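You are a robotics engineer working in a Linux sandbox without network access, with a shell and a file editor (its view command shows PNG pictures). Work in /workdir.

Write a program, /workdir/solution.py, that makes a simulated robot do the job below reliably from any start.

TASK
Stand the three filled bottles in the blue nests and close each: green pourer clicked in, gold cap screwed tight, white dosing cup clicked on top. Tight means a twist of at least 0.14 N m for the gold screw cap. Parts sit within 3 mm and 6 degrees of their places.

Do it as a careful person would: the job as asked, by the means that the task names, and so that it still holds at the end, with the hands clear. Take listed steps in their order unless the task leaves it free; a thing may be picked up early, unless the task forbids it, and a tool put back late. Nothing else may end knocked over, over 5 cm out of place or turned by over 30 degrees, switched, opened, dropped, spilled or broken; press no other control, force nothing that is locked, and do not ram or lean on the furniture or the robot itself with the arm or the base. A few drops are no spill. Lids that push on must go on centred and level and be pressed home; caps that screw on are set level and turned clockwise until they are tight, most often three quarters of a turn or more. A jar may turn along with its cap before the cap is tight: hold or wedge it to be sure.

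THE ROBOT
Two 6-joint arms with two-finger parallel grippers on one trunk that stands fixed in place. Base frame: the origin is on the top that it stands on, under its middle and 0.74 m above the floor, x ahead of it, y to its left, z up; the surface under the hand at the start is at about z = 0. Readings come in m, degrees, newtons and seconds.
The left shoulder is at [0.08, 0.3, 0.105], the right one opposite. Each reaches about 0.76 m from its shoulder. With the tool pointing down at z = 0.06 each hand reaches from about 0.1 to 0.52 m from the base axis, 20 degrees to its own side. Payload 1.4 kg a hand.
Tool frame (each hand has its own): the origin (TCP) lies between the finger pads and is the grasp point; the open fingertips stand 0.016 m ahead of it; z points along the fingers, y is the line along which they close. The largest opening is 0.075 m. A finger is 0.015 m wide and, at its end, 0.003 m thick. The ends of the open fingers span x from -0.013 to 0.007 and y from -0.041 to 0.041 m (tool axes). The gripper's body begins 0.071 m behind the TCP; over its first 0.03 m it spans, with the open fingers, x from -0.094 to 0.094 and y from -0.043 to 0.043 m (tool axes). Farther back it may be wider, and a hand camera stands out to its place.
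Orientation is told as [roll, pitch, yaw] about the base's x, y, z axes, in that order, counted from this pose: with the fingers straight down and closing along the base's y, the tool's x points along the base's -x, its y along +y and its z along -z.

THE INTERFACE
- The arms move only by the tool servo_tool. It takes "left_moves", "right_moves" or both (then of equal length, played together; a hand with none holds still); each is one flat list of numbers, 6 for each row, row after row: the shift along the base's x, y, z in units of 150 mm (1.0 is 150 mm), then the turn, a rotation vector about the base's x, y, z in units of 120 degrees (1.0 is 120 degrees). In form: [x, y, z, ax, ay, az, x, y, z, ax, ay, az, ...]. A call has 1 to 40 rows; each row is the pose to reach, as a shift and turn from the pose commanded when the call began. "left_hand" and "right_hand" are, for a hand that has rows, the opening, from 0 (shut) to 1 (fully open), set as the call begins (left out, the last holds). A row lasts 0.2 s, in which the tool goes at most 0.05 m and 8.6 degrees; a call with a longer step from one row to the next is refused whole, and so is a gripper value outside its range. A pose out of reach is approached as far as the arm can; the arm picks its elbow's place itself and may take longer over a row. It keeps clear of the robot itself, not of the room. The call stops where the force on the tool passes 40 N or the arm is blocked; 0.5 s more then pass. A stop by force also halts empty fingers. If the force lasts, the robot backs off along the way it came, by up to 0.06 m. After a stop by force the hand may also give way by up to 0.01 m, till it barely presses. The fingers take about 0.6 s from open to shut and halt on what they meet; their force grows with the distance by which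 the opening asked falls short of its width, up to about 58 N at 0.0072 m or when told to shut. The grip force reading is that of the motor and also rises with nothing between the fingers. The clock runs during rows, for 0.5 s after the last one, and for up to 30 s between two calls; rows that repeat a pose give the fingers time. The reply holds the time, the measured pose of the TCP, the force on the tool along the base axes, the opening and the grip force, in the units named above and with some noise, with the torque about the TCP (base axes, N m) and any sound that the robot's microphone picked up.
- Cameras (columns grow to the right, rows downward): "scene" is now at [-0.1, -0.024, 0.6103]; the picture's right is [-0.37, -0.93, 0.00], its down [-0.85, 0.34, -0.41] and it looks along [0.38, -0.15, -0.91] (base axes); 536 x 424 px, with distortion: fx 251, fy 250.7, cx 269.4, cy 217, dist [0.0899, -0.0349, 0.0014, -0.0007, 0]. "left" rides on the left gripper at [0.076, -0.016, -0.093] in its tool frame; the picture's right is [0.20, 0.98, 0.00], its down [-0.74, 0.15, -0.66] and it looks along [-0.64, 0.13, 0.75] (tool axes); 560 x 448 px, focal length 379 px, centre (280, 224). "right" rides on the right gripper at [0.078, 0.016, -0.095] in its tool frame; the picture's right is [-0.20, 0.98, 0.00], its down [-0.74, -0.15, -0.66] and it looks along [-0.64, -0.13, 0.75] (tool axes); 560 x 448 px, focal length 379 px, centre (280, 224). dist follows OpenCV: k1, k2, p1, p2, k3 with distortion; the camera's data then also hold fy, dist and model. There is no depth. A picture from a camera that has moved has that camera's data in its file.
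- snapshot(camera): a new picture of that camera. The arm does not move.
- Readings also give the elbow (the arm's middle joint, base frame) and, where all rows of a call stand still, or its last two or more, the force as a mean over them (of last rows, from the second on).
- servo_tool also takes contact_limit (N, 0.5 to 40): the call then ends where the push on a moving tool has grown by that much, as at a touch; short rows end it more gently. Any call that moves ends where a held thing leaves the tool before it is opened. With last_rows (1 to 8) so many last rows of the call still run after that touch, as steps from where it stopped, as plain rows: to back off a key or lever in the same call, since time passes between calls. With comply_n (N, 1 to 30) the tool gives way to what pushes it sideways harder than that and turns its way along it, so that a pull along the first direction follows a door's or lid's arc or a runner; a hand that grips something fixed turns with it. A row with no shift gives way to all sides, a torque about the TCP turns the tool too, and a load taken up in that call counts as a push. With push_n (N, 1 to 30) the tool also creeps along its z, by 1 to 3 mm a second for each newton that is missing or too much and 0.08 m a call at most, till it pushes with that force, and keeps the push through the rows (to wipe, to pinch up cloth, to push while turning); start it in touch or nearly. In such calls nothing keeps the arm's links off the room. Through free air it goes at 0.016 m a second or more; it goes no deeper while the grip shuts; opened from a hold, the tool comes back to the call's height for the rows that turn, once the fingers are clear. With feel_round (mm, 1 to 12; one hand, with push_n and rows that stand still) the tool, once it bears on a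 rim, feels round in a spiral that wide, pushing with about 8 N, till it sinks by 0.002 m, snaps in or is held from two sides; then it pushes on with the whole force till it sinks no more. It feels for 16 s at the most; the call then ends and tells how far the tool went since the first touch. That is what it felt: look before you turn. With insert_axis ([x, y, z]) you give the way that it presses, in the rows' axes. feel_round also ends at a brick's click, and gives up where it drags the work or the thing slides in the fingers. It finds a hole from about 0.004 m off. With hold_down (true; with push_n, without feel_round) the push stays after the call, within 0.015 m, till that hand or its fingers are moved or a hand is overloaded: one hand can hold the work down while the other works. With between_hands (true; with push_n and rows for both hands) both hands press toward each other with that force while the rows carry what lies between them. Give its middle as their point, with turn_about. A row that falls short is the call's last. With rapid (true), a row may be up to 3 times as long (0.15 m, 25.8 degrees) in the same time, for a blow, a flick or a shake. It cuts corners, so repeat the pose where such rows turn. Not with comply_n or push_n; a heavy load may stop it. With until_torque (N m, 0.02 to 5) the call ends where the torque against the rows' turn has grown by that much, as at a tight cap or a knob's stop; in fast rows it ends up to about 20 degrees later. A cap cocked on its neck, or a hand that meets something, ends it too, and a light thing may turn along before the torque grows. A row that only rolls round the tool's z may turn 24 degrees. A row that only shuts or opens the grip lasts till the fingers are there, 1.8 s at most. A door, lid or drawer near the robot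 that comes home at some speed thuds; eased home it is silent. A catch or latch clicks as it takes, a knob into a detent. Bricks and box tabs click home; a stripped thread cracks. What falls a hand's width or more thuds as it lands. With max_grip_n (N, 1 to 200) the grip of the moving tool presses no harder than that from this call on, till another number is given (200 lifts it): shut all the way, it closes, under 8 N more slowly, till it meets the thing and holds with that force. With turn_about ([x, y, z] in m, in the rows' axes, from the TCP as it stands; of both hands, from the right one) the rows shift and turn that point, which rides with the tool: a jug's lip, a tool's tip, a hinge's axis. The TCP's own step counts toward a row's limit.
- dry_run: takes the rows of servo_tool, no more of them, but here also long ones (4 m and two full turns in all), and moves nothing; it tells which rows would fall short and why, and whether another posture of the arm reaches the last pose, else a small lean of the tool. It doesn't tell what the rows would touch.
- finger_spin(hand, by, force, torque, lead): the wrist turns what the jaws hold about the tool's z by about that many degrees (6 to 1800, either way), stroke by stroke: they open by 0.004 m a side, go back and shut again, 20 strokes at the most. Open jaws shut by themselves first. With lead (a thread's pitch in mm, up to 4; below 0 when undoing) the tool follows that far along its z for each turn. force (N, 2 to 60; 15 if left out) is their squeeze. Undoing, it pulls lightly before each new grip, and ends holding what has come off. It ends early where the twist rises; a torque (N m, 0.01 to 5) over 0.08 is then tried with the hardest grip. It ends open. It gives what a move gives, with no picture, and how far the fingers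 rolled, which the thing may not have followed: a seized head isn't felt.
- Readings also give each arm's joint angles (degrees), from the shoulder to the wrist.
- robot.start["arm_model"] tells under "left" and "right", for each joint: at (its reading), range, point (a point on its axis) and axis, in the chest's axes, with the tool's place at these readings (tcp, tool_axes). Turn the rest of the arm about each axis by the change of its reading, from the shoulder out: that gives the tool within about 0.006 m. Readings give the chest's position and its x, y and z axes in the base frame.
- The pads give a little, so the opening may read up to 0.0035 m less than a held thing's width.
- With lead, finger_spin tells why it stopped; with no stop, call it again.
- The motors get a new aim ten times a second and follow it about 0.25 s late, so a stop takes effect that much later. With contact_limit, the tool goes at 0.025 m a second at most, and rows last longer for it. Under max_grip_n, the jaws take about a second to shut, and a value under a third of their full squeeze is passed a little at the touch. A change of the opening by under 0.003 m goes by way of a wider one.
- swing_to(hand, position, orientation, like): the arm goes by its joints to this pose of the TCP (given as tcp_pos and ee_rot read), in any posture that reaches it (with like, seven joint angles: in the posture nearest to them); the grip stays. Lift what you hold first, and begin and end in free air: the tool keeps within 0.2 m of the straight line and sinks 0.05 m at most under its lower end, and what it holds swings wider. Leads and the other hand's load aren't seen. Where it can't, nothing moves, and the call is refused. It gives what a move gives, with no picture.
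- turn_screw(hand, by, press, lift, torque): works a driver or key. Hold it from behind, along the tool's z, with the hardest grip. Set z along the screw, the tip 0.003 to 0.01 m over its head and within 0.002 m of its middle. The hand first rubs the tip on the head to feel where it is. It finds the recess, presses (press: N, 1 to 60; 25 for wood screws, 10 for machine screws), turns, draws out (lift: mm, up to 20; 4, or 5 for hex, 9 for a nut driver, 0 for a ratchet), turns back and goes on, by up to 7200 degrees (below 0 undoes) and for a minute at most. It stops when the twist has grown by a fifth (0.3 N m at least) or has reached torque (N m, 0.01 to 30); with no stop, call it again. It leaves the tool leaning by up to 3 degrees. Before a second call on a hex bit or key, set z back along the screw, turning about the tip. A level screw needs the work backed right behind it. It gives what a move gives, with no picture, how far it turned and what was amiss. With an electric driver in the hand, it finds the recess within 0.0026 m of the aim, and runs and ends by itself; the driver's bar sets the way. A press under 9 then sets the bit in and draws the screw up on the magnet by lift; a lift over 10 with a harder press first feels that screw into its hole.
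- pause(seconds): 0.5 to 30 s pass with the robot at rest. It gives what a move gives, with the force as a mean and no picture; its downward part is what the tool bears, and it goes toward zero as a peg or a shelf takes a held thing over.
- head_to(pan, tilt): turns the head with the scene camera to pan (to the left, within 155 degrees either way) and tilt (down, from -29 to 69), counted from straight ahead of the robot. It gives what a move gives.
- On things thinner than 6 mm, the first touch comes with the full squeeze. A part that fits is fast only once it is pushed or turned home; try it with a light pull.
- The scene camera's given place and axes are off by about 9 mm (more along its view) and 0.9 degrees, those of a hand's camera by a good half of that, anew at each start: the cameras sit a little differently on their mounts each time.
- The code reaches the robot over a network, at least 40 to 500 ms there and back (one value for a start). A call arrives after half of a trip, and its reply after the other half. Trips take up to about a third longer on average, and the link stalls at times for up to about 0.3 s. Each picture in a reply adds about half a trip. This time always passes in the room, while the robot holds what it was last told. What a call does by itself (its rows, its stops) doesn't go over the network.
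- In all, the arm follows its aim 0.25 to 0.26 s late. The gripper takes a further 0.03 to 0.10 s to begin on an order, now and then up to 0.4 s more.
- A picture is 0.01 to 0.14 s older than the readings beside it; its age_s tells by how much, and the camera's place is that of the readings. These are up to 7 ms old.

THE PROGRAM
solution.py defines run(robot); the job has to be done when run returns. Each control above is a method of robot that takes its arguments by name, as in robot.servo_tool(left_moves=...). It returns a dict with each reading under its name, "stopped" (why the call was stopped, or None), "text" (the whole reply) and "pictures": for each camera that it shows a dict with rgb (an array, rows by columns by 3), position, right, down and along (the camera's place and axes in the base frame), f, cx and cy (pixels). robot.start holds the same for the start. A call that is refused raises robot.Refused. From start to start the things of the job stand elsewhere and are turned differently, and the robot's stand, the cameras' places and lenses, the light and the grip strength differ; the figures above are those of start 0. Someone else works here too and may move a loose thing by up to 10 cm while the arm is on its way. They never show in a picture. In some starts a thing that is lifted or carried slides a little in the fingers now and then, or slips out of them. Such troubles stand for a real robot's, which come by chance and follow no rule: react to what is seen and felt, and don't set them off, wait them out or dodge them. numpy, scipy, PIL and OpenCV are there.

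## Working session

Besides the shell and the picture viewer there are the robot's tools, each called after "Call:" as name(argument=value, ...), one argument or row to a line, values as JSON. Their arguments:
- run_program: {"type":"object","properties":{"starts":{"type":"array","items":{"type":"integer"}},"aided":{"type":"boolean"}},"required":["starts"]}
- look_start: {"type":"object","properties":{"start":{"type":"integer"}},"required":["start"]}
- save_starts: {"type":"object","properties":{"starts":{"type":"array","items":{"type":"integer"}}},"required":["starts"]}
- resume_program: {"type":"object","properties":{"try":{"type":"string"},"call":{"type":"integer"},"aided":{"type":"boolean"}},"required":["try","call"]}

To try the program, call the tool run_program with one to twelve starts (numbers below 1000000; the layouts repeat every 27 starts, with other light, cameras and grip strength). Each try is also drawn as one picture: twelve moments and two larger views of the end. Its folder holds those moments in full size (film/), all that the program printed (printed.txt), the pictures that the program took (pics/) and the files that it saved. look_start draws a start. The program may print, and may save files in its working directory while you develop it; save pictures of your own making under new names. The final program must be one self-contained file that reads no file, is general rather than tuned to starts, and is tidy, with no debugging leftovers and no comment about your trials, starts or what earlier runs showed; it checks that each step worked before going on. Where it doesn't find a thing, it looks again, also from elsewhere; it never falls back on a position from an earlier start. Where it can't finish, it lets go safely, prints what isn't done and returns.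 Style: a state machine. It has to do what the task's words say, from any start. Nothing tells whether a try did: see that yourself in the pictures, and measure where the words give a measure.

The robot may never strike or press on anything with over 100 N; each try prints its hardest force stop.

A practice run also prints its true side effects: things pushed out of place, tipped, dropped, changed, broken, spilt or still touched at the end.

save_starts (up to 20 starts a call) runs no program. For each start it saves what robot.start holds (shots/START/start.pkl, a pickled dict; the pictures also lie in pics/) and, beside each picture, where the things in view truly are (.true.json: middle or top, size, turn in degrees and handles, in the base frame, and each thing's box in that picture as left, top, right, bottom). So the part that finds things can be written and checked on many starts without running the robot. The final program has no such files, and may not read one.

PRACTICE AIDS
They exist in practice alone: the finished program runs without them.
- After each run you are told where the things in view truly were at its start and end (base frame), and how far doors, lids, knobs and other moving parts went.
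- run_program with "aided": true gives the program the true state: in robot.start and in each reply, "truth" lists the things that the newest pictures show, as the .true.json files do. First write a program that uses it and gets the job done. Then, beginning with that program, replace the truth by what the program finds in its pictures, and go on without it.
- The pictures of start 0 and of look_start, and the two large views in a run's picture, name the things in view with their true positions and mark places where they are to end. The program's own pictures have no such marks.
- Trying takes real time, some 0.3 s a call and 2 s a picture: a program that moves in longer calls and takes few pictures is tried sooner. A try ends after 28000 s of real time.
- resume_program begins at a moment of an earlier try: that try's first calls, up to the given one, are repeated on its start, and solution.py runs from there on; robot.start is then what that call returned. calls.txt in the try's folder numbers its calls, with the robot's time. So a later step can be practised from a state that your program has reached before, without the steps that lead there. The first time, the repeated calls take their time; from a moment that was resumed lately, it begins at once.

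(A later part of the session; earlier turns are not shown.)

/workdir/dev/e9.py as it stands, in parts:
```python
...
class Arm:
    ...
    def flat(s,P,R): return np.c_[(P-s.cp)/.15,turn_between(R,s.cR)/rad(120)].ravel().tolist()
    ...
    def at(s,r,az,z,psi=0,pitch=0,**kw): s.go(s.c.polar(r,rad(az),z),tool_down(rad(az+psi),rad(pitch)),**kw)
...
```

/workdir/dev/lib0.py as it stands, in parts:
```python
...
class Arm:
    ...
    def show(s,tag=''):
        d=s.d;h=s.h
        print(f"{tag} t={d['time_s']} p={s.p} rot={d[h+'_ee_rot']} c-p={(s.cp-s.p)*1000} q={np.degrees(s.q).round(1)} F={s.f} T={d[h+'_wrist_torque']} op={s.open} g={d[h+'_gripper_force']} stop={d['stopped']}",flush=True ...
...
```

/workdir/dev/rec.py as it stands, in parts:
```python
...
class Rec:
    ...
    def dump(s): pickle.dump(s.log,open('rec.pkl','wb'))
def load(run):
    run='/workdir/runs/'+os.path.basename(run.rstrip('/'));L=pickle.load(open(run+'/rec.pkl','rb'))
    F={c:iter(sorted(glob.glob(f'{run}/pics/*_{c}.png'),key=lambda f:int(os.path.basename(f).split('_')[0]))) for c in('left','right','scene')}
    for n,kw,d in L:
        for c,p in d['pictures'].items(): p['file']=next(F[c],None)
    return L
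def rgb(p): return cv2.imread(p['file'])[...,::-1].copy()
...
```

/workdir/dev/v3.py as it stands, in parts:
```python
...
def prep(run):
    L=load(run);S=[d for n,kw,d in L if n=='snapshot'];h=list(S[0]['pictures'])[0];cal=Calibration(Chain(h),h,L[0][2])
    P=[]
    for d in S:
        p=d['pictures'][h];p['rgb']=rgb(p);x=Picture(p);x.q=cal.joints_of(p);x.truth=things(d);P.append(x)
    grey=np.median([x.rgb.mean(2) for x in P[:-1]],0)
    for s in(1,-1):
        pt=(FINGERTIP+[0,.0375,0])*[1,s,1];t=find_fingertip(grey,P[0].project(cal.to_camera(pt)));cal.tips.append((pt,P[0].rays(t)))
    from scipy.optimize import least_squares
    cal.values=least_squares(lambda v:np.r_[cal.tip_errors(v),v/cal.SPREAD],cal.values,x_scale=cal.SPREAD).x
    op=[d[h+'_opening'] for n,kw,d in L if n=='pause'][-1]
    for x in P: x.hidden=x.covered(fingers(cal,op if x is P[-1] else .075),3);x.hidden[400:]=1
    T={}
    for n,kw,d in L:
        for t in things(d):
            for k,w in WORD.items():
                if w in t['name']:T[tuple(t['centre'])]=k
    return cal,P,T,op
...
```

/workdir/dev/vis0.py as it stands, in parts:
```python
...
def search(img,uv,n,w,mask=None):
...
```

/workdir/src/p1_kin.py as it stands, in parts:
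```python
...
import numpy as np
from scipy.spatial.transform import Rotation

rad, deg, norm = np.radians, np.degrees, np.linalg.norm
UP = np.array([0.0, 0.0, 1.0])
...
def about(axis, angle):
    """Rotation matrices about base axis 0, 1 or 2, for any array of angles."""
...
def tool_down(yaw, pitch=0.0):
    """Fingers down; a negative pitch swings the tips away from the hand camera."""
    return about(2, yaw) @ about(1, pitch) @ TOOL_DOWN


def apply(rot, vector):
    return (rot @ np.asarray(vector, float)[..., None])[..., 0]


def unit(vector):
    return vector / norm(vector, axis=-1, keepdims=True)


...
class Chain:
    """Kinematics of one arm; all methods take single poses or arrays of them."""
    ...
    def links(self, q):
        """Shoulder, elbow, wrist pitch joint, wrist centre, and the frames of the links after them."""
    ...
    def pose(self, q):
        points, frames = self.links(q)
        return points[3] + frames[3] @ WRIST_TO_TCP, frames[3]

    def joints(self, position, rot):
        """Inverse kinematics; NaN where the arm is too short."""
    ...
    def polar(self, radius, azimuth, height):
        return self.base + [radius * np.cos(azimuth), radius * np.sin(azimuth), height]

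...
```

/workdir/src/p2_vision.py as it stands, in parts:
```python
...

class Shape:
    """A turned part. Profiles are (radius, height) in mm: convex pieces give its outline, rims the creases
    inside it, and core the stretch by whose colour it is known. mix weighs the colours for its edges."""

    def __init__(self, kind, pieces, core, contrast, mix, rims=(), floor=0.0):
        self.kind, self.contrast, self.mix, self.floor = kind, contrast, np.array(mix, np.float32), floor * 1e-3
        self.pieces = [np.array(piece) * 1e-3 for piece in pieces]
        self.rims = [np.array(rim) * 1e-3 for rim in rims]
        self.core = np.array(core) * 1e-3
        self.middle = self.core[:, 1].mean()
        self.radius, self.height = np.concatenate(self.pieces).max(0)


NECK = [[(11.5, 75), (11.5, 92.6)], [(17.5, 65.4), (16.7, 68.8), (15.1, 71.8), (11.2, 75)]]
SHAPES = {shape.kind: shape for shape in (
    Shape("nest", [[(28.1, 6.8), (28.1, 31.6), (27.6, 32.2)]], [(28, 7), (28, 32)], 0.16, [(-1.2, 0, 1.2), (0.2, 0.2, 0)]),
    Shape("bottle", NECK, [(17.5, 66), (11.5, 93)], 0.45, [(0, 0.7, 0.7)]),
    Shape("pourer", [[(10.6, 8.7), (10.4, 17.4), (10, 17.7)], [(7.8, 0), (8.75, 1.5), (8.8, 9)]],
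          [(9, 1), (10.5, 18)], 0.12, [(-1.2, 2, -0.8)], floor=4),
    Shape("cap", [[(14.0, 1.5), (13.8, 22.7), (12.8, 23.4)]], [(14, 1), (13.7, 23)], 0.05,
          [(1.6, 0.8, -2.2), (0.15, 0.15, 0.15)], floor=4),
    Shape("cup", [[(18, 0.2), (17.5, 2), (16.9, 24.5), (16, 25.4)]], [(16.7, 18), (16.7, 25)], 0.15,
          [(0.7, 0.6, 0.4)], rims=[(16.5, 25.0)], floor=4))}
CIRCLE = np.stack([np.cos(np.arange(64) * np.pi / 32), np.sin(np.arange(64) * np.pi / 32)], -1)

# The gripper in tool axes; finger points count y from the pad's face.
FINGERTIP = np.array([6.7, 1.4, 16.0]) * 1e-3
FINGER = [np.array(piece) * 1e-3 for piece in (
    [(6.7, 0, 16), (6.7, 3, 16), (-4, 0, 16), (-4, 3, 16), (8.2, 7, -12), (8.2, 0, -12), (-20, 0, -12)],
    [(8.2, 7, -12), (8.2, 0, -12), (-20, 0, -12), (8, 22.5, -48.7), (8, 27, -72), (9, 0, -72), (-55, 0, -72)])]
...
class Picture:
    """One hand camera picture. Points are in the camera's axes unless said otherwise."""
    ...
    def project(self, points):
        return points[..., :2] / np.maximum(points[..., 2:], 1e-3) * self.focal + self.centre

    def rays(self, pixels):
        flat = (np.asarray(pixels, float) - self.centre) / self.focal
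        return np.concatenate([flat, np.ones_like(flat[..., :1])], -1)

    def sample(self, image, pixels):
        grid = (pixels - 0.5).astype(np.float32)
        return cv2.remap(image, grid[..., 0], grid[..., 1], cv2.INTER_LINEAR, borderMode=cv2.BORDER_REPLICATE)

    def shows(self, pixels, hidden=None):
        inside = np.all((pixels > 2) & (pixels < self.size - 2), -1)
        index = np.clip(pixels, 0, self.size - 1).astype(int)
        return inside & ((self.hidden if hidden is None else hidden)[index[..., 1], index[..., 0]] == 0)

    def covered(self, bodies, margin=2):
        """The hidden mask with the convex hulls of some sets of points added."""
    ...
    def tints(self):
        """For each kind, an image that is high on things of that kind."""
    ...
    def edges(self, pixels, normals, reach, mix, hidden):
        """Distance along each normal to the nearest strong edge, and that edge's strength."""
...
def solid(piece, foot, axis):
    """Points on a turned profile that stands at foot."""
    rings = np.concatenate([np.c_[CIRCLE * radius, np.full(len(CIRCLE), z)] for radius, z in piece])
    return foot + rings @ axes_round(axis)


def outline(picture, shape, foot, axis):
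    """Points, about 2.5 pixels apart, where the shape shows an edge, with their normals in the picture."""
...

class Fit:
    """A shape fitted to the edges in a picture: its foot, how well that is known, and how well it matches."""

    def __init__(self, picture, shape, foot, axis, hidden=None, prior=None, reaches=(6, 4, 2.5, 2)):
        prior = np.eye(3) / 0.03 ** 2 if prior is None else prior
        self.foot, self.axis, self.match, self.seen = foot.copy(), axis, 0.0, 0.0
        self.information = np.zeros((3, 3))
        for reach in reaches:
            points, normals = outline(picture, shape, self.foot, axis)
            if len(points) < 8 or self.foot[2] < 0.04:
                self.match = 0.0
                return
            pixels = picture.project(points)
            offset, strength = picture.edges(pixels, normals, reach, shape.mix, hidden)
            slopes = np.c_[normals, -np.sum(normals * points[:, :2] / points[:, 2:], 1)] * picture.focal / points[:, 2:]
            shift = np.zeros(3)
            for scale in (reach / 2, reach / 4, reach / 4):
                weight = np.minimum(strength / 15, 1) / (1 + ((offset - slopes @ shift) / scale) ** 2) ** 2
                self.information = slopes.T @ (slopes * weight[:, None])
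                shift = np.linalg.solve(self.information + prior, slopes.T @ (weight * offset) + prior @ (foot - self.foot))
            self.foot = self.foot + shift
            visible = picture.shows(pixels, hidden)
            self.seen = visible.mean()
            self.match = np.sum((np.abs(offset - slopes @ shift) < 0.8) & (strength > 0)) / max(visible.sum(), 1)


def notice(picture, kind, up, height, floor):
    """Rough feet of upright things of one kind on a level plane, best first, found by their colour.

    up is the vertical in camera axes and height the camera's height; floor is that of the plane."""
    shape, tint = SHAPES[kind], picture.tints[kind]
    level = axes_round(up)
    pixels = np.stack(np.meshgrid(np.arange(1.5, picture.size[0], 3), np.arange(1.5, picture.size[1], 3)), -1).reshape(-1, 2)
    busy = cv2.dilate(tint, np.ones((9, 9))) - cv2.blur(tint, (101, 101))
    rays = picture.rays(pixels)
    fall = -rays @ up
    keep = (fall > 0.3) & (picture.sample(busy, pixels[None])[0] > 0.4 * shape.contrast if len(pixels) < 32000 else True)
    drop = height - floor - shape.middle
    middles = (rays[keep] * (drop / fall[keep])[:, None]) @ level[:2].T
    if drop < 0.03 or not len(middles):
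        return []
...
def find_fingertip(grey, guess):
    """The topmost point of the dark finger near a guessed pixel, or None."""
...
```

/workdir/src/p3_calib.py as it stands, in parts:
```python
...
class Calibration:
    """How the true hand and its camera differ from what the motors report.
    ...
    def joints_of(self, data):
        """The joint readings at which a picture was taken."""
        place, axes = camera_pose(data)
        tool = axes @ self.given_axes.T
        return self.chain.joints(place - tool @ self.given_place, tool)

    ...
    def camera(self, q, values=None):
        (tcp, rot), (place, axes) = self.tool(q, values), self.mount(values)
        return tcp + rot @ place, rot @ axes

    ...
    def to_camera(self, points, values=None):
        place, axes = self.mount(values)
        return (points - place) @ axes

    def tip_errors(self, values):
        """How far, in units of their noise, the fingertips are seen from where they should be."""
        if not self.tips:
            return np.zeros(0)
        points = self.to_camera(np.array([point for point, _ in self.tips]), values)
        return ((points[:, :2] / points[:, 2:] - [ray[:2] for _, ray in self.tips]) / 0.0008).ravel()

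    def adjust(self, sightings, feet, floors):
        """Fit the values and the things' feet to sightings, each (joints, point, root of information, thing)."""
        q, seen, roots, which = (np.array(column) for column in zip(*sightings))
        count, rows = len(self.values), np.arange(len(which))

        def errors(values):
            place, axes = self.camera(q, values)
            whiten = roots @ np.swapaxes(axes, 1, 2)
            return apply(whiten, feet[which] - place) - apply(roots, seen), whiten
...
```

```bash
cd /workdir; python - <<'E'
s=open('src/p2_vision.py').read()
old=s[s.index('class Shape:'):s.index('CIRCLE =')]
new='''class Shape:
    """A turned part. Profiles are (radius, height) in mm: convex pieces give its outline, rims the creases
    inside it, and core the stretch by whose tint it is known. mix weighs the colours for its edges."""

    def __init__(self, kind, pieces, core, tint, contrast, mix, rims=(), floor=0.0):
        self.kind, self.tint, self.contrast, self.floor = kind, tint, contrast, floor * 1e-3
        self.pieces = [np.array(piece) * 1e-3 for piece in pieces]
        self.rims = [np.array(rim) * 1e-3 for rim in rims]
        self.core, self.mix = np.array(core) * 1e-3, np.array(mix, np.float32)
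        self.middle = self.core[:, 1].mean()
        self.radius, self.height = np.concatenate(self.pieces).max(0)


NECK = [[(11.5, 75), (11.5, 92.6)], [(17.5, 65.4), (16.7, 68.8), (15.1, 71.8), (11.2, 75)]]
SHAPES = {shape.kind: shape for shape in (
    Shape("nest", [[(28.1, 6.8), (28.1, 31.6), (27.6, 32.2)]], [(28, 30), (28, 32)], 0.14, 0.16,
          [(-1.2, 0, 1.2), (0.2, 0.2, 0)]),
    Shape("bottle", NECK, [(17.5, 66), (11.5, 93)], 0.85, 0.45, [(0, 0.7, 0.7)]),
    Shape("pourer", [[(10.6, 8.7), (10.4, 17.4), (10, 17.7)], [(7.8, 0), (8.75, 1.5), (8.8, 9)]],
          [(9, 1), (10.5, 18)], 0.08, 0.12, [(-1.2, 2, -0.8)], floor=4),
    Shape("cap", [[(14.0, 1.5), (13.8, 22.7), (12.8, 23.4)]], [(14, 1), (13.7, 23)], 0.012, 0.05,
          [(1.6, 0.8, -2.2), (0.15, 0.15, 0.15)], floor=4),
    Shape("cup", [[(18, 0.2), (17.5, 2), (16.9, 24.5), (16, 25.4)]], [(16.7, 18), (16.7, 25)], -0.25, 0.15,
          [(0.7, 0.6, 0.4)], rims=[(16.5, 25.0)], floor=4))}
'''
s=s.replace(old,new)
old=s[s.index('class Fit:'):s.index('def notice')]
new='''class Fit:
    """A shape fitted to the edges in a picture: its foot, how well that is known, and how well it matches."""

    def __init__(self, picture, shape, foot, axis, hidden=None, prior=None, reaches=(6, 4, 2.5, 2)):
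        prior = np.eye(3) / 0.03 ** 2 if prior is None else prior
        self.picture, self.shape, self.foot, self.axis = picture, shape, foot, axis
        self.match = self.seen = 0.0
        for reach in reaches:
            points, normals = outline(picture, shape, self.foot, axis)
            if len(points) < 8 or self.middle[2] < 0.04:
                self.match = 0.0
                return
            pixels = picture.project(points)
            offset, strength = picture.edges(pixels, normals, reach, shape.mix, hidden)
            slopes = np.c_[normals, -np.sum(normals * points[:, :2] / points[:, 2:], 1)] * picture.focal / points[:, 2:]
            shift = np.zeros(3)
            for scale in (reach / 2, reach / 4, reach / 4):
                weight = np.minimum(strength / 15, 1) / (1 + ((offset - slopes @ shift) / scale) ** 2) ** 2
                self.information = slopes.T @ (slopes * weight[:, None]) + np.eye(3)
                pull = slopes.T @ (weight * offset) + prior @ (foot - self.foot)
                shift = np.linalg.solve(self.information + prior, pull)
            self.foot = self.foot + shift
            visible = picture.shows(pixels, hidden)
            self.seen = visible.mean()
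            self.match = np.sum((np.abs(offset - slopes @ shift) < 0.8) & (strength > 0)) / max(visible.sum(), 1)
        inside = picture.project(solid(shape.core * [0.8, 1], self.foot, axis))
        inside = inside[picture.shows(inside, hidden)]
        if len(inside) < 8 or np.median(picture.sample(picture.tints[shape.kind], inside[None])) < shape.tint:
            self.match = 0.0

    @property
    def middle(self):
        return self.foot + self.axis * self.shape.middle

    @property
    def spread(self):
        """The covariance of the place; the distance, read from the size, is the least sure."""
        return (np.linalg.inv(self.information) + np.eye(3) * (0.0012 * norm(self.middle)) ** 2
                + np.outer(self.middle, self.middle) * 0.012 ** 2)

    def good(self, seen=0.5):
        return self.match > 0.62 and self.seen > seen


'''
s=s.replace(old,new)
open('src/p2_vision.py','w').write(s)

s=open('src/p3_calib.py').read()
old=s[s.index('    def adjust(self'):]
new='''    def adjust(self, things):
        """Fit the values and the things' places to all their sightings; returns each sighting's misfit."""
        fits = [fit for thing in things for fit in thing.fits]
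        which = np.repeat(np.arange(len(things)), [len(thing.fits) for thing in things])
        q = np.array([fit.picture.q for fit in fits])
        seen = np.array([fit.middle for fit in fits])
        roots = np.linalg.inv(np.linalg.cholesky(np.array([fit.spread for fit in fits])))
        raised = np.outer([fit.shape.middle for fit in fits], UP)
        feet, floors = np.array([thing.foot for thing in things]), np.array([thing.shape.floor for thing in things])
        count = len(self.values)

        def errors(values):
            place, axes = self.camera(q, values)
            whiten = roots @ np.swapaxes(axes, 1, 2)
            return apply(whiten, feet[which] + raised - place) - apply(roots, seen), whiten

        for softness in (1e3, 1e2, 9, 9, 9):
            error, whiten = errors(self.values)
            tips = self.tip_errors(self.values)
            nudged = self.values + 1e-6 * np.eye(count)
            slopes = np.zeros((len(which), 3, count + feet.size))
            slopes[..., :count] = np.stack([(errors(values)[0] - error) / 1e-6 for values in nudged], -1)
            for axis in range(3):
                slopes[np.arange(len(which)), :, count + 3 * which + axis] = whiten[..., axis]
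            weight = 1 / np.sqrt(1 + np.sum(error ** 2, 1) / softness)
            slopes = (slopes * weight[:, None, None]).reshape(-1, slopes.shape[-1])
            tip_slopes = np.stack([(self.tip_errors(values) - tips) / 1e-6 for values in nudged], -1)
            lift = feet[:, 2] - floors
            firmness = np.c_[np.ones((len(feet), 2)), 1 / (0.0003 ** 2 + lift ** 2 / softness)].ravel()
            firmness = np.r_[self.SPREAD ** -2, firmness]
            normal = slopes.T @ slopes + np.diag(firmness)
            pull = slopes.T @ (error * weight[:, None]).ravel() + firmness * np.r_[self.values, np.outer(lift, UP).ravel()]
            normal[:count, :count] += tip_slopes.T @ tip_slopes
            pull[:count] += tip_slopes.T @ tips
            step = np.linalg.solve(normal, -pull)
            self.values = self.values + step[:count]
            feet = feet + step[count:].reshape(-1, 3)
        for thing, foot in zip(things, feet):
            thing.foot = foot
        return norm(errors(self.values)[0], axis=1)

    def learn_mount(self, pictures, opening):
        """Place the camera on the hand by the two fingertips, which stay put while the background changes."""
        grey = np.median([picture.rgb.mean(2) for picture in pictures], 0)
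        for side in (1, -1):
            point = (FINGERTIP + [0, opening / 2, 0]) * [1, side, 1]
            pixel = find_fingertip(grey, pictures[0].project(self.to_camera(point)))
            if pixel is not None:
                self.tips.append((point, pictures[0].rays(pixel)))
        self.values = least_squares(lambda values: np.r_[self.tip_errors(values), values / self.SPREAD],
                                    self.values, x_scale=self.SPREAD).x

    def hide_fingers(self, picture, opening):
        fingers = [self.to_camera((piece + [0, opening / 2, 0]) * [1, side, 1]) for piece in FINGER for side in (1, -1)]
        picture.hidden = picture.covered(fingers, 3)
        picture.hidden[int(0.89 * picture.size[1]):] = 1

    def place_of(self, fit, floor=None):
        """The foot of a fitted shape in the base frame; with a floor, the likeliest place on that."""
        place, axes = self.camera(fit.picture.q)
        foot = place + axes @ fit.middle - UP * fit.shape.middle
        if floor is None:
            return foot
        column = axes @ fit.spread @ axes[2]
        return foot + column * (floor - foot[2]) / column[2]

    def detect(self, picture, kinds, slack):
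        """Fits of the upright things of these kinds that stand within slack of their usual floor."""
        place, axes = self.camera(picture.q)
        fits = [Fit(picture, SHAPES[kind], foot, axes[2])
                for kind in kinds for foot in notice(picture, kind, axes[2], place[2], SHAPES[kind].floor)]
        kept = []
        for fit in sorted(fits, key=lambda fit: -fit.match):
            if fit.good() and abs(self.place_of(fit)[2] - fit.shape.floor) < slack:
                if all(norm(unit(fit.middle) - unit(other.middle)) * norm(fit.middle) > 0.012 for other in kept):
                    kept.append(fit)
        return kept


class Thing:
    """Something that stands on the bench or in the tray, with the fits that tell where."""

    def __init__(self, shape, foot):
        self.shape, self.kind, self.foot, self.fits = shape, shape.kind, foot, []


def gather(calibration, fits, things, gate):
    """Add each fit to the thing that it shows, or to a new one."""
    for fit in fits:
        foot = calibration.place_of(fit, fit.shape.floor)
        near = [thing for thing in things if thing.kind == fit.shape.kind and norm((thing.foot - foot)[:2]) < gate]
        if not near:
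            near = [Thing(fit.shape, foot)]
            things += near
        min(near, key=lambda thing: norm(thing.foot - foot)).fits.append(fit)


def map_out(calibration, pictures):
    """Calibrate the arm on a series of overlapping pictures, and return the things that they show."""
    things, fits = [], []
    for picture in pictures:
        found = calibration.detect(picture, SHAPES, 0.03)
        fits += found
        gather(calibration, [fit for fit in found if fit.match > 0.75], things, 0.025)
        if any(len(thing.fits) > 1 for thing in things):
            calibration.adjust(things)
    for gate in (0.015, 0.008):
        fits = [Fit(fit.picture, fit.shape, fit.foot, calibration.camera(fit.picture.q)[1][2], reaches=(3, 2))
                for fit in fits]
        things = []
        gather(calibration, [fit for fit in fits if fit.good()
                             and abs(calibration.place_of(fit)[2] - fit.shape.floor) < gate], things, gate)
        if things:
            calibration.adjust(things)
    return things
'''
s=s.replace(old,new)
open('src/p3_calib.py','w').write(s)
s=open('src/p1_kin.py').read()
s=s.replace('from scipy.spatial','from scipy.optimize import least_squares\nfrom scipy.spatial',1)
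open('src/p1_kin.py','w').write(s)
E
cd dev; cat > v7.py <<'E'
import sys,time,pickle;sys.path[:0]=['/workdir/src']
from p3_calib import *
from rec import *
from multiprocessing import Pool
np.set_printoptions(precision=2,suppress=True,linewidth=170)
WORD=dict(bottle='amber',pourer='pourer',cap='gold',cup='dosing')
RUNS=['018_start15','018_start25']+[f'019_start{i}' for i in(1,3,5,8,16,20,22,26)]
def prep(run):
    L=load(run);S=[d for n,kw,d in L if n=='snapshot'][:-1];h=list(S[0]['pictures'])[0];cal=Calibration(Chain(h),h,L[0][2]);P=[]
    for d in S:
        p=d['pictures'][h];p['rgb']=rgb(p);x=Picture(p);x.q=cal.joints_of(p);P.append(x)
    cal.learn_mount(P,.075)
    for x in P: cal.hide_fingers(x,.075)
    T={tuple(t['centre']):k for n,kw,d in L for t in things(d) for k,w in WORD.items() if w in t['name']}
    return cal,P,T
def one(run):
    cal,P,T=prep(run);t0=time.time();th=map_out(cal,P);r=cal.adjust(th);o=f'{run} t={time.time()-t0:.0f} n={len(r)} res {np.percentile(r,[50,90,100])} off {deg(cal.values[1:13])} {cal.values[13:]*1e3}\n  '
    dz={k:[] for k in SHAPES}
    for t in sorted(th,key=lambda t:t.kind):
        c=[np.array(x[:2]) for x,k in T.items() if k==t.kind];e=min((t.foot[:2]-x for x in c),key=norm) if c else t.foot[:2]
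        o+=f'{t.kind[:3]}{len(t.fits)}({e[0]*1e3:.0f},{e[1]*1e3:.0f},{t.foot[2]*1e3:.0f}) '
        for f in t.fits:
            pl,ax=cal.camera(f.picture.q);dz[t.kind].append((norm(f.middle)/norm(t.foot+UP*t.shape.middle-pl)-1)*100)
    return o+'\n   depth% '+' '.join(f'{k} {np.median(v):.1f}+-{np.std(v):.1f}' for k,v in dz.items())
if __name__=='__main__':
    for o in Pool(2).map(one,sys.argv[1:] or RUNS):print(o)
E
export OMP_NUM_THREADS=1; time python v7.py
```

```text
018_start15 t=5 n=70 res [1.33 2.99 4.23] off [ 0.45 -0.06  1.48 -0.91 -4.38 -1.37  0.06  0.11 -0.74  0.21 -0.25 -0.15] [ 8.4   1.8   5.55 -0.52]
  bot5(-4,2,0) bot1(-8,6,0) bot1(-4,13,-0) cap8(-10,0,4) cap7(-10,0,4) cap6(-11,-0,4) cup6(-12,0,4) cup6(-10,0,4) cup5(-10,0,4) nes3(138,-148,0) nes2(138,-248,-0) nes3(136,-349,0) pou7(-10,1,4) pou4(-11,-2,4) pou6(-11,-0,4) 
   depth% nest 0.1+-0.2 bottle 1.7+-1.5 pourer 1.1+-1.1 cap -0.2+-0.5 cup 0.1+-0.5
018_start25 t=4 n=64 res [0.98 1.81 5.08] off [ 0.49 -0.61 -0.94  1.59  4.3   0.36  0.05  0.05 -0.81  0.54  0.26 -0.2 ] [-5.24 -0.1   5.8  -0.67]
  bot6(8,-1,1) bot1(7,-2,0) bot7(8,2,-1) cap6(2,1,4) cap5(1,2,4) cap4(1,2,4) cup3(1,3,4) cup4(2,2,4) cup3(1,3,4) nes3(159,-149,0) nes2(159,-250,0) nes3(160,-350,0) pou7(2,2,4) pou6(2,2,4) pou4(1,2,4) 
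   depth% nest -0.0+-0.1 bottle 0.9+-1.1 pourer 1.4+-0.7 cap 0.1+-0.7 cup -0.7+-0.3
019_start1 t=4 n=46 res [0.97 2.47 3.66] off [-0.11  0.34  0.98 -0.15  1.45 -1.07 -0.04 -0.02 -1.1   0.11  0.41 -0.3 ] [-0.36  2.14  3.67 -0.23]
  bot5(-7,-2,-0) bot2(-9,0,0) bot3(-7,-1,0) cap5(-10,-0,4) cap4(-11,-1,4) cap3(-11,-0,4) cup4(-11,-1,4) cup2(-12,1,4) cup1(-13,1,4) nes4(186,99,0) nes2(186,199,-0) nes3(187,299,0) pou2(-10,-2,4) pou3(-11,-1,4) pou3(-12,-3,4) 
   depth% nest 0.9+-0.3 bottle 2.7+-1.1 pourer 1.8+-0.5 cap -0.2+-0.7 cup 0.3+-0.3
019_start3 t=6 n=74 res [1.25 2.3  4.58] off [ 0.61 -0.8   0.94  0.76 -4.27 -1.59  0.13  0.19 -0.3   0.19 -0.19  0.36] [ 4.22  6.69 -5.89 -0.8 ]
  bot4(-1,6,0) bot4(-2,5,1) bot2(-1,7,0) cap7(-3,2,4) cap8(-3,3,4) cap7(-2,4,4) cup5(-4,3,4) cup6(-4,3,4) cup6(-4,3,4) nes3(193,-96,0) nes2(193,-196,-0) nes2(193,-296,0) pou7(-4,2,4) pou5(-4,2,4) pou6(-3,3,4) 
   depth% nest 0.5+-0.2 bottle 1.5+-1.1 pourer 0.5+-1.1 cap 0.2+-0.6 cup 0.2+-0.4
019_start5 t=5 n=63 res [1.3  2.69 3.39] off [-0.28 -0.73 -1.99  0.75  1.75 -1.29  0.02  0.03  0.08 -0.12  0.66 -0.2 ] [ 2.06  2.76 -4.02 -0.69]
  bot3(13,5,-0) bot4(13,3,-0) bot2(12,3,-0) cap6(10,-1,4) cap6(11,-1,4) cap4(10,-1,4) cup8(10,-1,4) cup5(10,-2,4) cup5(10,-2,4) nes4(207,-149,-0) nes2(206,-250,0) nes2(206,-350,0) pou4(9,-1,4) pou3(9,-3,4) pou5(10,-1,4) 
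   depth% nest 0.3+-0.2 bottle 3.3+-1.0 pourer 1.3+-1.4 cap -1.5+-0.6 cup -1.1+-0.4
019_start8 t=4 n=61 res [1.25 2.19 3.67] off [-0.27  0.12  0.08 -2.04 -0.93 -0.06 -0.02 -0.02 -0.79  0.16 -0.3   0.26] [-7.82  0.77 10.02  0.01]
  bot2(-5,-1,0) bot3(-5,-5,0) bot7(-4,-4,-0) cap3(3,-6,4) cap6(3,-4,4) cap5(2,-4,4) cup4(3,-2,4) cup5(3,-2,4) cup3(4,-3,4) nes2(156,-153,0) nes2(154,-253,-0) nes4(153,-352,0) pou7(1,-5,4) pou3(2,-6,4) pou5(2,-5,4) 
   depth% nest 0.3+-0.2 bottle 2.5+-1.3 pourer 1.8+-0.7 cap 0.3+-0.8 cup -0.3+-1.0
019_start16 t=4 n=71 res [1.76 2.99 7.5 ] off [-0.66  0.52  1.45 -1.15  0.83 -0.27 -0.03  0.12 -1.27 -0.41 -0.27  0.18] [-7.76  2.46  1.54 -1.06]
  bot3(-12,-1,-0) bot5(-11,0,0) bot2(-12,1,0) cap8(-7,-2,4) cap5(-8,-2,4) cap7(-8,-2,4) cup8(-7,-1,4) cup7(-7,-1,4) cup4(-6,-1,4) cup1(-132,-603,4) cup1(377,-687,4) nes3(146,150,0) nes2(146,250,0) nes2(147,350,-0) pou7(-8,-3,4) pou4(-6,-2,4) pou2(-7,-3,4) 
   depth% nest 0.7+-0.3 bottle 2.3+-0.6 pourer 2.5+-0.9 cap 0.5+-0.8 cup 0.6+-0.5
019_start20 t=5 n=63 res [1.13 2.28 3.79] off [ 0.08 -0.89 -0.71 -0.03  1.99 -2.14  0.11  0.11 -0.15  0.07 -0.25 -0.1 ] [ 1.55  0.08 -2.11 -0.17]
  bot2(9,1,0) bot1(10,6,-0) bot3(9,2,0) cap8(2,-3,4) cap6(2,-4,4) cap4(3,-3,4) cup7(3,-4,4) cup7(3,-4,4) cup6(3,-3,4) nes2(202,-100,0) nes4(200,-302,0) nes1(201,-202,0) pou5(2,-3,4) pou5(2,-5,4) pou2(2,-2,4) 
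   depth% nest 0.1+-0.2 bottle 1.8+-1.1 pourer 0.5+-0.6 cap -0.7+-0.8 cup -0.2+-0.3
019_start22 t=5 n=65 res [1.19 2.6  3.39] off [ 0.1  -1.13 -0.94 -1.6  -2.64 -1.85  0.06  0.05 -0.21  0.4  -0.12  0.34] [ 3.13  6.66 -9.44 -0.26]
  bot5(12,-1,0) bot1(15,0,-0) cap8(6,-2,4) cap7(6,-1,4) cap4(7,-2,4) cup7(6,-3,4) cup6(7,-2,4) cup7(7,-2,4) nes2(206,-101,-0) nes3(205,-202,0) nes2(204,-302,-0) pou6(5,-3,4) pou5(5,-2,4) pou2(6,-2,4) 
   depth% nest 0.6+-0.2 bottle 3.6+-1.0 pourer 2.2+-1.2 cap -0.9+-0.9 cup -0.6+-0.3
019_start26 t=5 n=88 res [1.25 2.54 4.67] off [-0.22  0.54  2.17  2.69 -3.24 -1.5   0.02  0.05 -0.96 -0.64 -0.57 -0.14] [4.46 0.58 1.47 0.35]
  bot5(-14,7,0) bot4(-14,8,0) bot1(-15,14,-0) cap7(-9,7,4) cap8(-10,7,4) cap1(62,8,4) cap9(-11,8,4) cup9(-10,8,4) cup9(-11,9,4) cup4(-10,8,4) nes4(181,-93,0) nes4(182,-193,0) nes2(182,-293,0) pou9(-10,6,4) pou6(-10,6,4) pou6(-11,7,4) 
   depth% nest 0.6+-0.2 bottle 2.4+-1.1 pourer 1.1+-0.9 cap -0.2+-0.6 cup 0.1+-0.3
real	0m30.941s
user	0m49.599s
sys	0m1.933s
```

```bash
cd /workdir; cat dev/e8.py; head -c 3500 runs/017_start0/printed.txt
```

```text
import sys;sys.path.insert(0,'/workdir/dev')
from lib0 import *
import re
def run(robot):
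    a=Arm(robot,'right');a.line([.25,-.3,.16],down(0));out=[]
    def test(p,R):
        d=robot.dry_run(right_moves=[float(x) for x in list((p-a.cp)/.15)+list(lg(R@a.cR.T)/np.radians(120))]);return d
    d=test(np.array([.14,-.3,.06]),down(0));print(d)
    d=test(np.array([.24,-.3,.06]),down(0));print(d)
    for z in (.05,.075,.12,.15):
      for r in (.075,.1,.125,.15):
        s=''
        for pitch in (0,12,24):
            for yaw in (0,30,60,90,-30,-60,-90):
                p=np.array([.06+r,-.3,z]);R=down(yaw,pitch);t=test(p,R)['text'];q,ok=a.k.ik(p,R)
                c='B' if 'body' in t else 'j' if 'joint' in t and 'end' in t else 'x' if 'short' in t and 'row 1' in t else '.';s+=c;out.append((p,R,q,t))
            s+='  '
        print(z,r,s)
    pickle.dump(out,open('dry.pkl','wb'))
{'stopped': None, 'text': "right hand would fall short: row 1 (row 1: the arm would meet the robot's body; short by 0.046 m and 0.0 degrees; no clear posture reaches the last pose from here; it does with the tool turned by [-30.0, 0.0, 0.0] degrees about the base axes)", 'right hand would fall short': "row 1 (row 1: the arm would meet the robot's body; short by 0.046 m and 0.0 degrees; no clear posture reaches the last pose from here; it does with the tool turned by [-30.0, 0.0, 0.0] degrees about the base axes)", 'truth': [{'name': 'filled amber bottle', 'centre': [0.254, 0.073, 0.047], 'size': [0.035, 0.035, 0.093], 'yaw': -89.0, 'tilt': 0, 'foot_top_z': [0.0, 0.093]}, {'name': 'filled amber bottle', 'centre': [0.192, 0.159, 0.047], 'size': [0.035, 0.035, 0.093], 'yaw': -102.0, 'tilt': 0, 'foot_top_z': [0.0, 0.093]}, {'name': 'filled amber bottle', 'centre': [0.096, 0.071, 0.047], 'size': [0.035, 0.035, 0.093], 'yaw': -64.0, 'tilt': 0, 'foot_top_z': [0.0, 0.093]}, {'name': 'green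 pourer', 'centre': [0.178, -0.485, 0.013], 'size': [0.022, 0.022, 0.018], 'yaw': -173.0, 'tilt': 0, 'foot_top_z': [0.004, 0.022]}, {'name': 'gold screw cap', 'centre': [0.244, -0.477, 0.016], 'size': [0.028, 0.028, 0.024], 'yaw': -173.0, 'tilt': 0, 'foot_top_z': [0.004, 0.028]}, {'name': 'white dosing cup', 'centre': [0.309, -0.469, 0.017], 'size': [0.034, 0.034, 0.026], 'yaw': -173.0, 'tilt': 0, 'foot_top_z': [0.004, 0.03]}, {'name': 'green pourer', 'centre': [0.186, -0.55, 0.013], 'size': [0.022, 0.022, 0.018], 'yaw': -173.0, 'tilt': 0, 'foot_top_z': [0.004, 0.022]}, {'name': 'gold screw cap', 'centre': [0.252, -0.543, 0.016], 'size': [0.028, 0.028, 0.024], 'yaw': -173.0, 'tilt': 0, 'foot_top_z': [0.004, 0.028]}, {'name': 'white dosing cup', 'centre': [0.317, -0.535, 0.017], 'size': [0.034, 0.034, 0.026], 'yaw': -173.0, 'tilt': 0, 'foot_top_z': [0.004, 0.03]}, {'name': 'green pourer', 'centre': [0.194, -0.616, 0.013], 'size': [0.022, 0.022, 0.018], 'yaw': -173.0, 'tilt': 0, 'foot_top_z': [0.004, 0.022]}, {'name': 'gold screw cap', 'centre': [0.26, -0.608, 0.016], 'size': [0.028, 0.028, 0.024], 'yaw': -173.0, 'tilt': 0, 'foot_top_z': [0.004, 0.028]}, {'name': 'white dosing cup', 'centre': [0.325, -0.6, 0.017], 'size': [0.034, 0.034, 0.026], 'yaw': -173.0, 'tilt': 0, 'foot_top_z': [0.004, 0.03]}, {'name': 'leaflet', 'centre': [0.437, -0.156, 0.133], 'size': [0.42, 0.193, 0.265], 'yaw': -84.0, 'tilt': 0, 'foot_top_z': [0.0, 0.265]}, {'name': 'grey closure tray', 'centre': [0.252, -0.543, 0.006], 'size': [0.22, 0.22, 0.012], 'yaw': -83.0, 'tilt': 0, 'foot_top_z': [0.0, 0.012]}], 'pictures': {}}
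{'stopped': None, 'text': 'every row is in reach', 'every row is in reach': '', 'truth': [{'name': 'filled amber bottle', 'centre': [0.254, 0.073, 0.047], 'size': [0.035, 0.035, 0.093], 'yaw': -89.0, 'tilt': 0, 'foot_top_z': [0.0, 0.093]}, {'name': 'filled amber bottle', 'centre': [0.192, 0.159, 0.047], 'size': [0.035, 0.035, 0.093], 'yaw': -102.0, 'tilt': 0, 'foot_top_z': [0.0, 0.093]}, {'name': 'filled amber bottle', 'centre': [0.096, 0.071, 0.047], 'size': [0.035, 0.035, 0.093], 'yaw': -64.0, 'tilt': 0, 'foot_top_z': [0.0, 0.093]}, {'name': 'green pourer', 'centre': [0.178, -0.485, 0.013], 'size': [0.022, 0.022, 0.018], 'yaw': -173.0, 'tilt': 0, 'foot_top_z': [0.004, 0.022]}, {'name': 'gold screw cap', 'centre': [0.244, -0.477, 0.016], 'size': [0.028, 0.028, 0.024], 'yaw': -173.0, 'tilt': 0, 'foot_top_z': [0.004, 0.028]}, {'name': 'white dosing cup', 'centre': [0.309,
```

```bash
cd /workdir; cat > dev/e10.py <<'E'
import sys,re,pickle;sys.path[:0]=['/workdir/dev','/workdir/src']
from e9 import *
def run(robot):
    a=Arm(robot,'right');a.at(.19,-78,.165);a.at(.22,0,.15);out=[]
    def test(P,R):
        t=robot.dry_run(right_moves=a.flat(np.array(P),np.array(R)))['text'];out.append((P,R,t))
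        m=re.search(r'row (\d+): (.*?); short by ([\d.]+) m and ([\d.]+)',t)
        return (int(m[1]),m[2],float(m[3])) if m else None
    for pitch,lean in ((0,0),(-10,0),(12,0),(0,12),(0,-12)):
        print('pitch',pitch,'lean',lean,'yaw -120..120 step 15')
        for z in (.055,.08,.11,.13,.15):
            s=''
            for yaw in range(-120,121,15):
                R=about(0,rad(lean))@tool_down(rad(yaw),rad(pitch));P=[a.c.polar(.22,0,z),a.c.polar(.05,0,z)]
                m=test(P,[R,R]);s+='   ..' if not m else '   --' if m[0]==1 else f" {(.05+m[2])*1e3:3.0f}"+('B' if 'body' in m[1] else 'j')
            print(z,s)
    pickle.dump(out,open('dry.pkl','wb'))
E
cp dev/e10.py solution.py
```

```text
(no output)
```

Call:
run_program(
  starts=[3],
  aided=true,
)

```text
start 3: the program ran to its end; ended at 181 s after 427 calls; force stops 0; side effects: none; picture: runs/020_start3/film.png
truly, at the start (base frame, m): filled amber bottle middle [0.117, -0.085, 0.047], turned -105.0 degrees; filled amber bottle middle [0.184, 0.056, 0.047], turned -162.0 degrees; filled amber bottle middle [0.104, 0.022, 0.047], turned -103.0 degrees; green pourer middle [0.14, -0.459, 0.013], turned 145.0 degrees; gold screw cap middle [0.194, -0.497, 0.016], turned 145.0 degrees; white dosing cup middle [0.249, -0.534, 0.017], turned 145.0 degrees; green pourer middle [0.103, -0.513, 0.013], turned 145.0 degrees; gold screw cap middle [0.157, -0.551, 0.016], turned 145.0 degrees; white dosing cup middle [0.211, -0.589, 0.017], turned 145.0 degrees; green pourer middle [0.065, -0.568, 0.013], turned 145.0 degrees; gold screw cap middle [0.119, -0.605, 0.016], turned 145.0 degrees; white dosing cup middle [0.173, -0.643, 0.017], turned 145.0 degrees; grey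 closure tray middle [0.157, -0.551, 0.006], turned -125.0 degrees
truly, at the end (base frame, m): filled amber bottle middle [0.117, -0.085, 0.047], turned -105.0 degrees; filled amber bottle middle [0.184, 0.056, 0.047], turned -162.0 degrees; filled amber bottle middle [0.104, 0.022, 0.047], turned -103.0 degrees; green pourer middle [0.14, -0.459, 0.013], turned 145.0 degrees; gold screw cap middle [0.194, -0.497, 0.016], turned 145.0 degrees; white dosing cup middle [0.249, -0.534, 0.017], turned 145.0 degrees; green pourer middle [0.103, -0.513, 0.013], turned 145.0 degrees; gold screw cap middle [0.157, -0.551, 0.016], turned 145.0 degrees; white dosing cup middle [0.211, -0.589, 0.017], turned 145.0 degrees; green pourer middle [0.065, -0.568, 0.013], turned 145.0 degrees; gold screw cap middle [0.119, -0.605, 0.016], turned 145.0 degrees; white dosing cup middle [0.173, -0.643, 0.017], turned 145.0 degrees; leaflet middle [0.46, -0.266, 0.133], turned -80.0 degrees; grey closure tray middle [0.157, -0.551, 0.006], turned -125.0 degrees
pitch 0 lean 0 yaw -120..120 step 15
0.055  151B 137B 132B 129B 121B 103B  86B 113B 150B 154B 144B 114B 121B 129B 131B 137B 153B
0.08  140B 128B 123B 121B 115B 103B  87B  73B 126B 128B 121B 105B 115B 121B 121B 128B 142B
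0.11  121B 116B 113B 111B 108B 101B  87B  70B  93B  98B  88B 101B 108B 110B 112B 115B 120B
0.13  132j 119j 109j 107B 105B  98B  84B  69j  68j  74B  87B  99B 105B 106B 107B 119j 133j
0.15  163j 153j 138j 126j 117j 111j 102j  97j 100j  97j 102j 111j 114j 126j 137j 153j 164j
pitch -10 lean 0 yaw -120..120 step 15
0.055  144B 134B 132B 133B 126B 114B  97B 132B 172B 171B 156B 117B 128B 133B 132B 134B 147B
0.08  134B 125B 124B 125B 119B 107B  91B  97B 156B 157B 139B 110B 120B 125B 123B 126B 135B
0.11  124j 116B 115B 113B 107B  99B  84B  69B 110B 110B  87B 101B 107B 113B 113B 116B 126j
0.13  157j 135j 115j 109B 103B  94B  80B  65B  81B  83B  83B  97B 103B 109B 114j 135j 157j
0.15  211j 179j 146j 122j 104j  91j  82j  75j  72j  75j  82j  91j 102j 122j 146j 179j 211j
pitch 12 lean 0 yaw -120..120 step 15
0.055  155B 139B 130B 124B 109B  91B  76B  96B 119B 124B 122B 113B 109B 122B 128B 137B 155B
0.08  148B 128B 120B 117B 108B  98B  83B  73B 103B 107B 101B  98B 107B 116B 120B 126B 149B
0.11  130B 117B 110B 109B 107B 103B  90B  75B  81B  88B  91B 102B 106B 106B 108B 116B 130B
0.13  125j 119j 114j 105B 104B 101j  97j  94j  93j  94j  97j 101j 103j 104j 114j 119j 125j
0.15  147j 147j 146j 146j 156j 179j   --   --   --   --   -- 179j 156j 146j 146j 147j 147j
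pitch 0 lean 12 yaw -120..120 step 15
0.055  147B 133B 130B 126B 115B  98B  98B 135B 156B 149B 127B 110B 122B 130B 132B 139B 156B
0.08  139B 126B 120B 120B 112B 102B  86B 114B 129B 124B 109B 105B 115B 122B 123B 129B 145B
0.11  120B 115B 110B 109B 107B 102B  90B  95B 101B  77B  83B  98B 106B 111B 113B 116B 125j
0.13  138j 125j 114j 105B 104B 101B  90B  79j  74B  77j  82j  91j 102B 109B 116j 130j 145j
0.15  172j 163j 146j 135j 124j 121j 112j 108j 107j 108j 113j 123j 125j 136j 150j 164j 177j
pitch 0 lean -12 yaw -120..120 step 15
0.055  152B 139B 132B 130B 121B 107B  89B  75B 133B 154B 150B 134B 115B 126B 128B 132B 148B
0.08  139B 128B 124B 122B 113B 102B  84B  66B 112B 131B 127B 111B 111B 118B 120B 125B 140B
0.11  121B 116B 114B 111B 106B  94B  79B  65B  65B 102B 101B 101B 104B 106B 108B 113B 123B
0.13  141j 130j 118j 107B 100B  89j  82j  77j  73j  77j  90B  99B 102B 102j 114j 125j 138j
0.15  177j 165j 150j 137j 125j 123j 113j 109j 107j 108j 112j 121j 124j 135j 146j 163j 172j
```

```bash
cd /workdir/dev; cat > g1.py <<'E'
import sys,re,pickle;sys.path[:0]=['/workdir/src']
from p1_kin import *
np.set_printoptions(precision=0,suppress=True,linewidth=170)
c=Chain('right');Q=[];free=[]
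for P,R,t in pickle.load(open('../runs/020_start3/dry.pkl','rb')):
    m=re.search(r'row (\d+): (.*?); short by ([\d.]+) m and ([\d.]+)',t)
    if m and m[1]=='2':
        q=c.joints(P[1]+[float(m[3]),0,0],R[1]);(Q if 'body' in m[2] else free).append(q)
Q=np.array(Q+free);nb=len(Q)-len(free);pts,fr=c.links(Q);tcp,rot=c.pose(Q);print(nb,len(free))
def seg(p,a,b):
    d=b-a;s=np.clip(np.sum((p-a)*d,-1)/np.sum(d*d,-1),0,1);return norm(p-a-s[...,None]*d,axis=-1)
def clear(x,full=False):
    S=x[4:].reshape(-1,4)*1e-3;p=tcp[:,None]+np.einsum('nij,kj->nki',rot,S[:,:3])
    a=seg(p,c.base,c.base+UP*x[1]*1e-3)-x[0]*1e-3;b=seg(p,pts[0][:,None],pts[1][:,None])-x[2]*1e-3;s=norm(p-pts[0][:,None],axis=-1)-x[3]*1e-3
    d=np.stack([a,b,s],-1)-S[:,3,None]
    return d*1e3 if full else d.min((1,2))*1e3
x0=np.r_[48,60,35,45, 77,16,-100,28, 50,16,-125,22, 0,25,-88,25, 0,-25,-88,25, -44,0,-110,45, -44,0,-170,40,  0,40,-30,18,0,-40,-30,18, 60,0,-85,15.]
def res(x):
    d=clear(x);return np.r_[d[:nb],np.minimum(d[nb:],0),(x-x0)/8]
best=min((least_squares(res,x0+np.random.default_rng(i).normal(0,6,len(x0)),loss='soft_l1',f_scale=2,max_nfev=40) for i in range(8)),key=lambda r:r.cost)
x=best.x;print(x[:4]);print(x[4:].reshape(-1,4));d=clear(x);print(np.percentile(d[:nb],[0,5,50,95,100]).round(1).tolist(),d[nb:].min())
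f=clear(x,True)[:nb].reshape(nb,-1).argmin(1);print(np.bincount(f,minlength=27).reshape(-1,3).T)
E
python g1.py
```

```text
287 133
[48. 60. 26. 46.]
[[  78.   21. -145.   48.]
 [  50.   16. -125.   22.]
 [  -2.   45.  -55.   21.]
 [  -1.  -53.  -52.   13.]
 [ -54.    0.  -73.   69.]
 [ -44.    0. -170.   40.]
 [   2.   36.    5.   11.]
 [   1.  -39.    1.   10.]
 [  62.    2.  -93.    7.]]
[-8.6, -3.3, -0.0, 4.1, 7.4] -3.482650216663413
[[ 0  0  0  0  0  0  0  0  0]
 [58  0  0  0  0  0  0  0  0]
 [ 3  0 35 43 54  0 41 53  0]]
```

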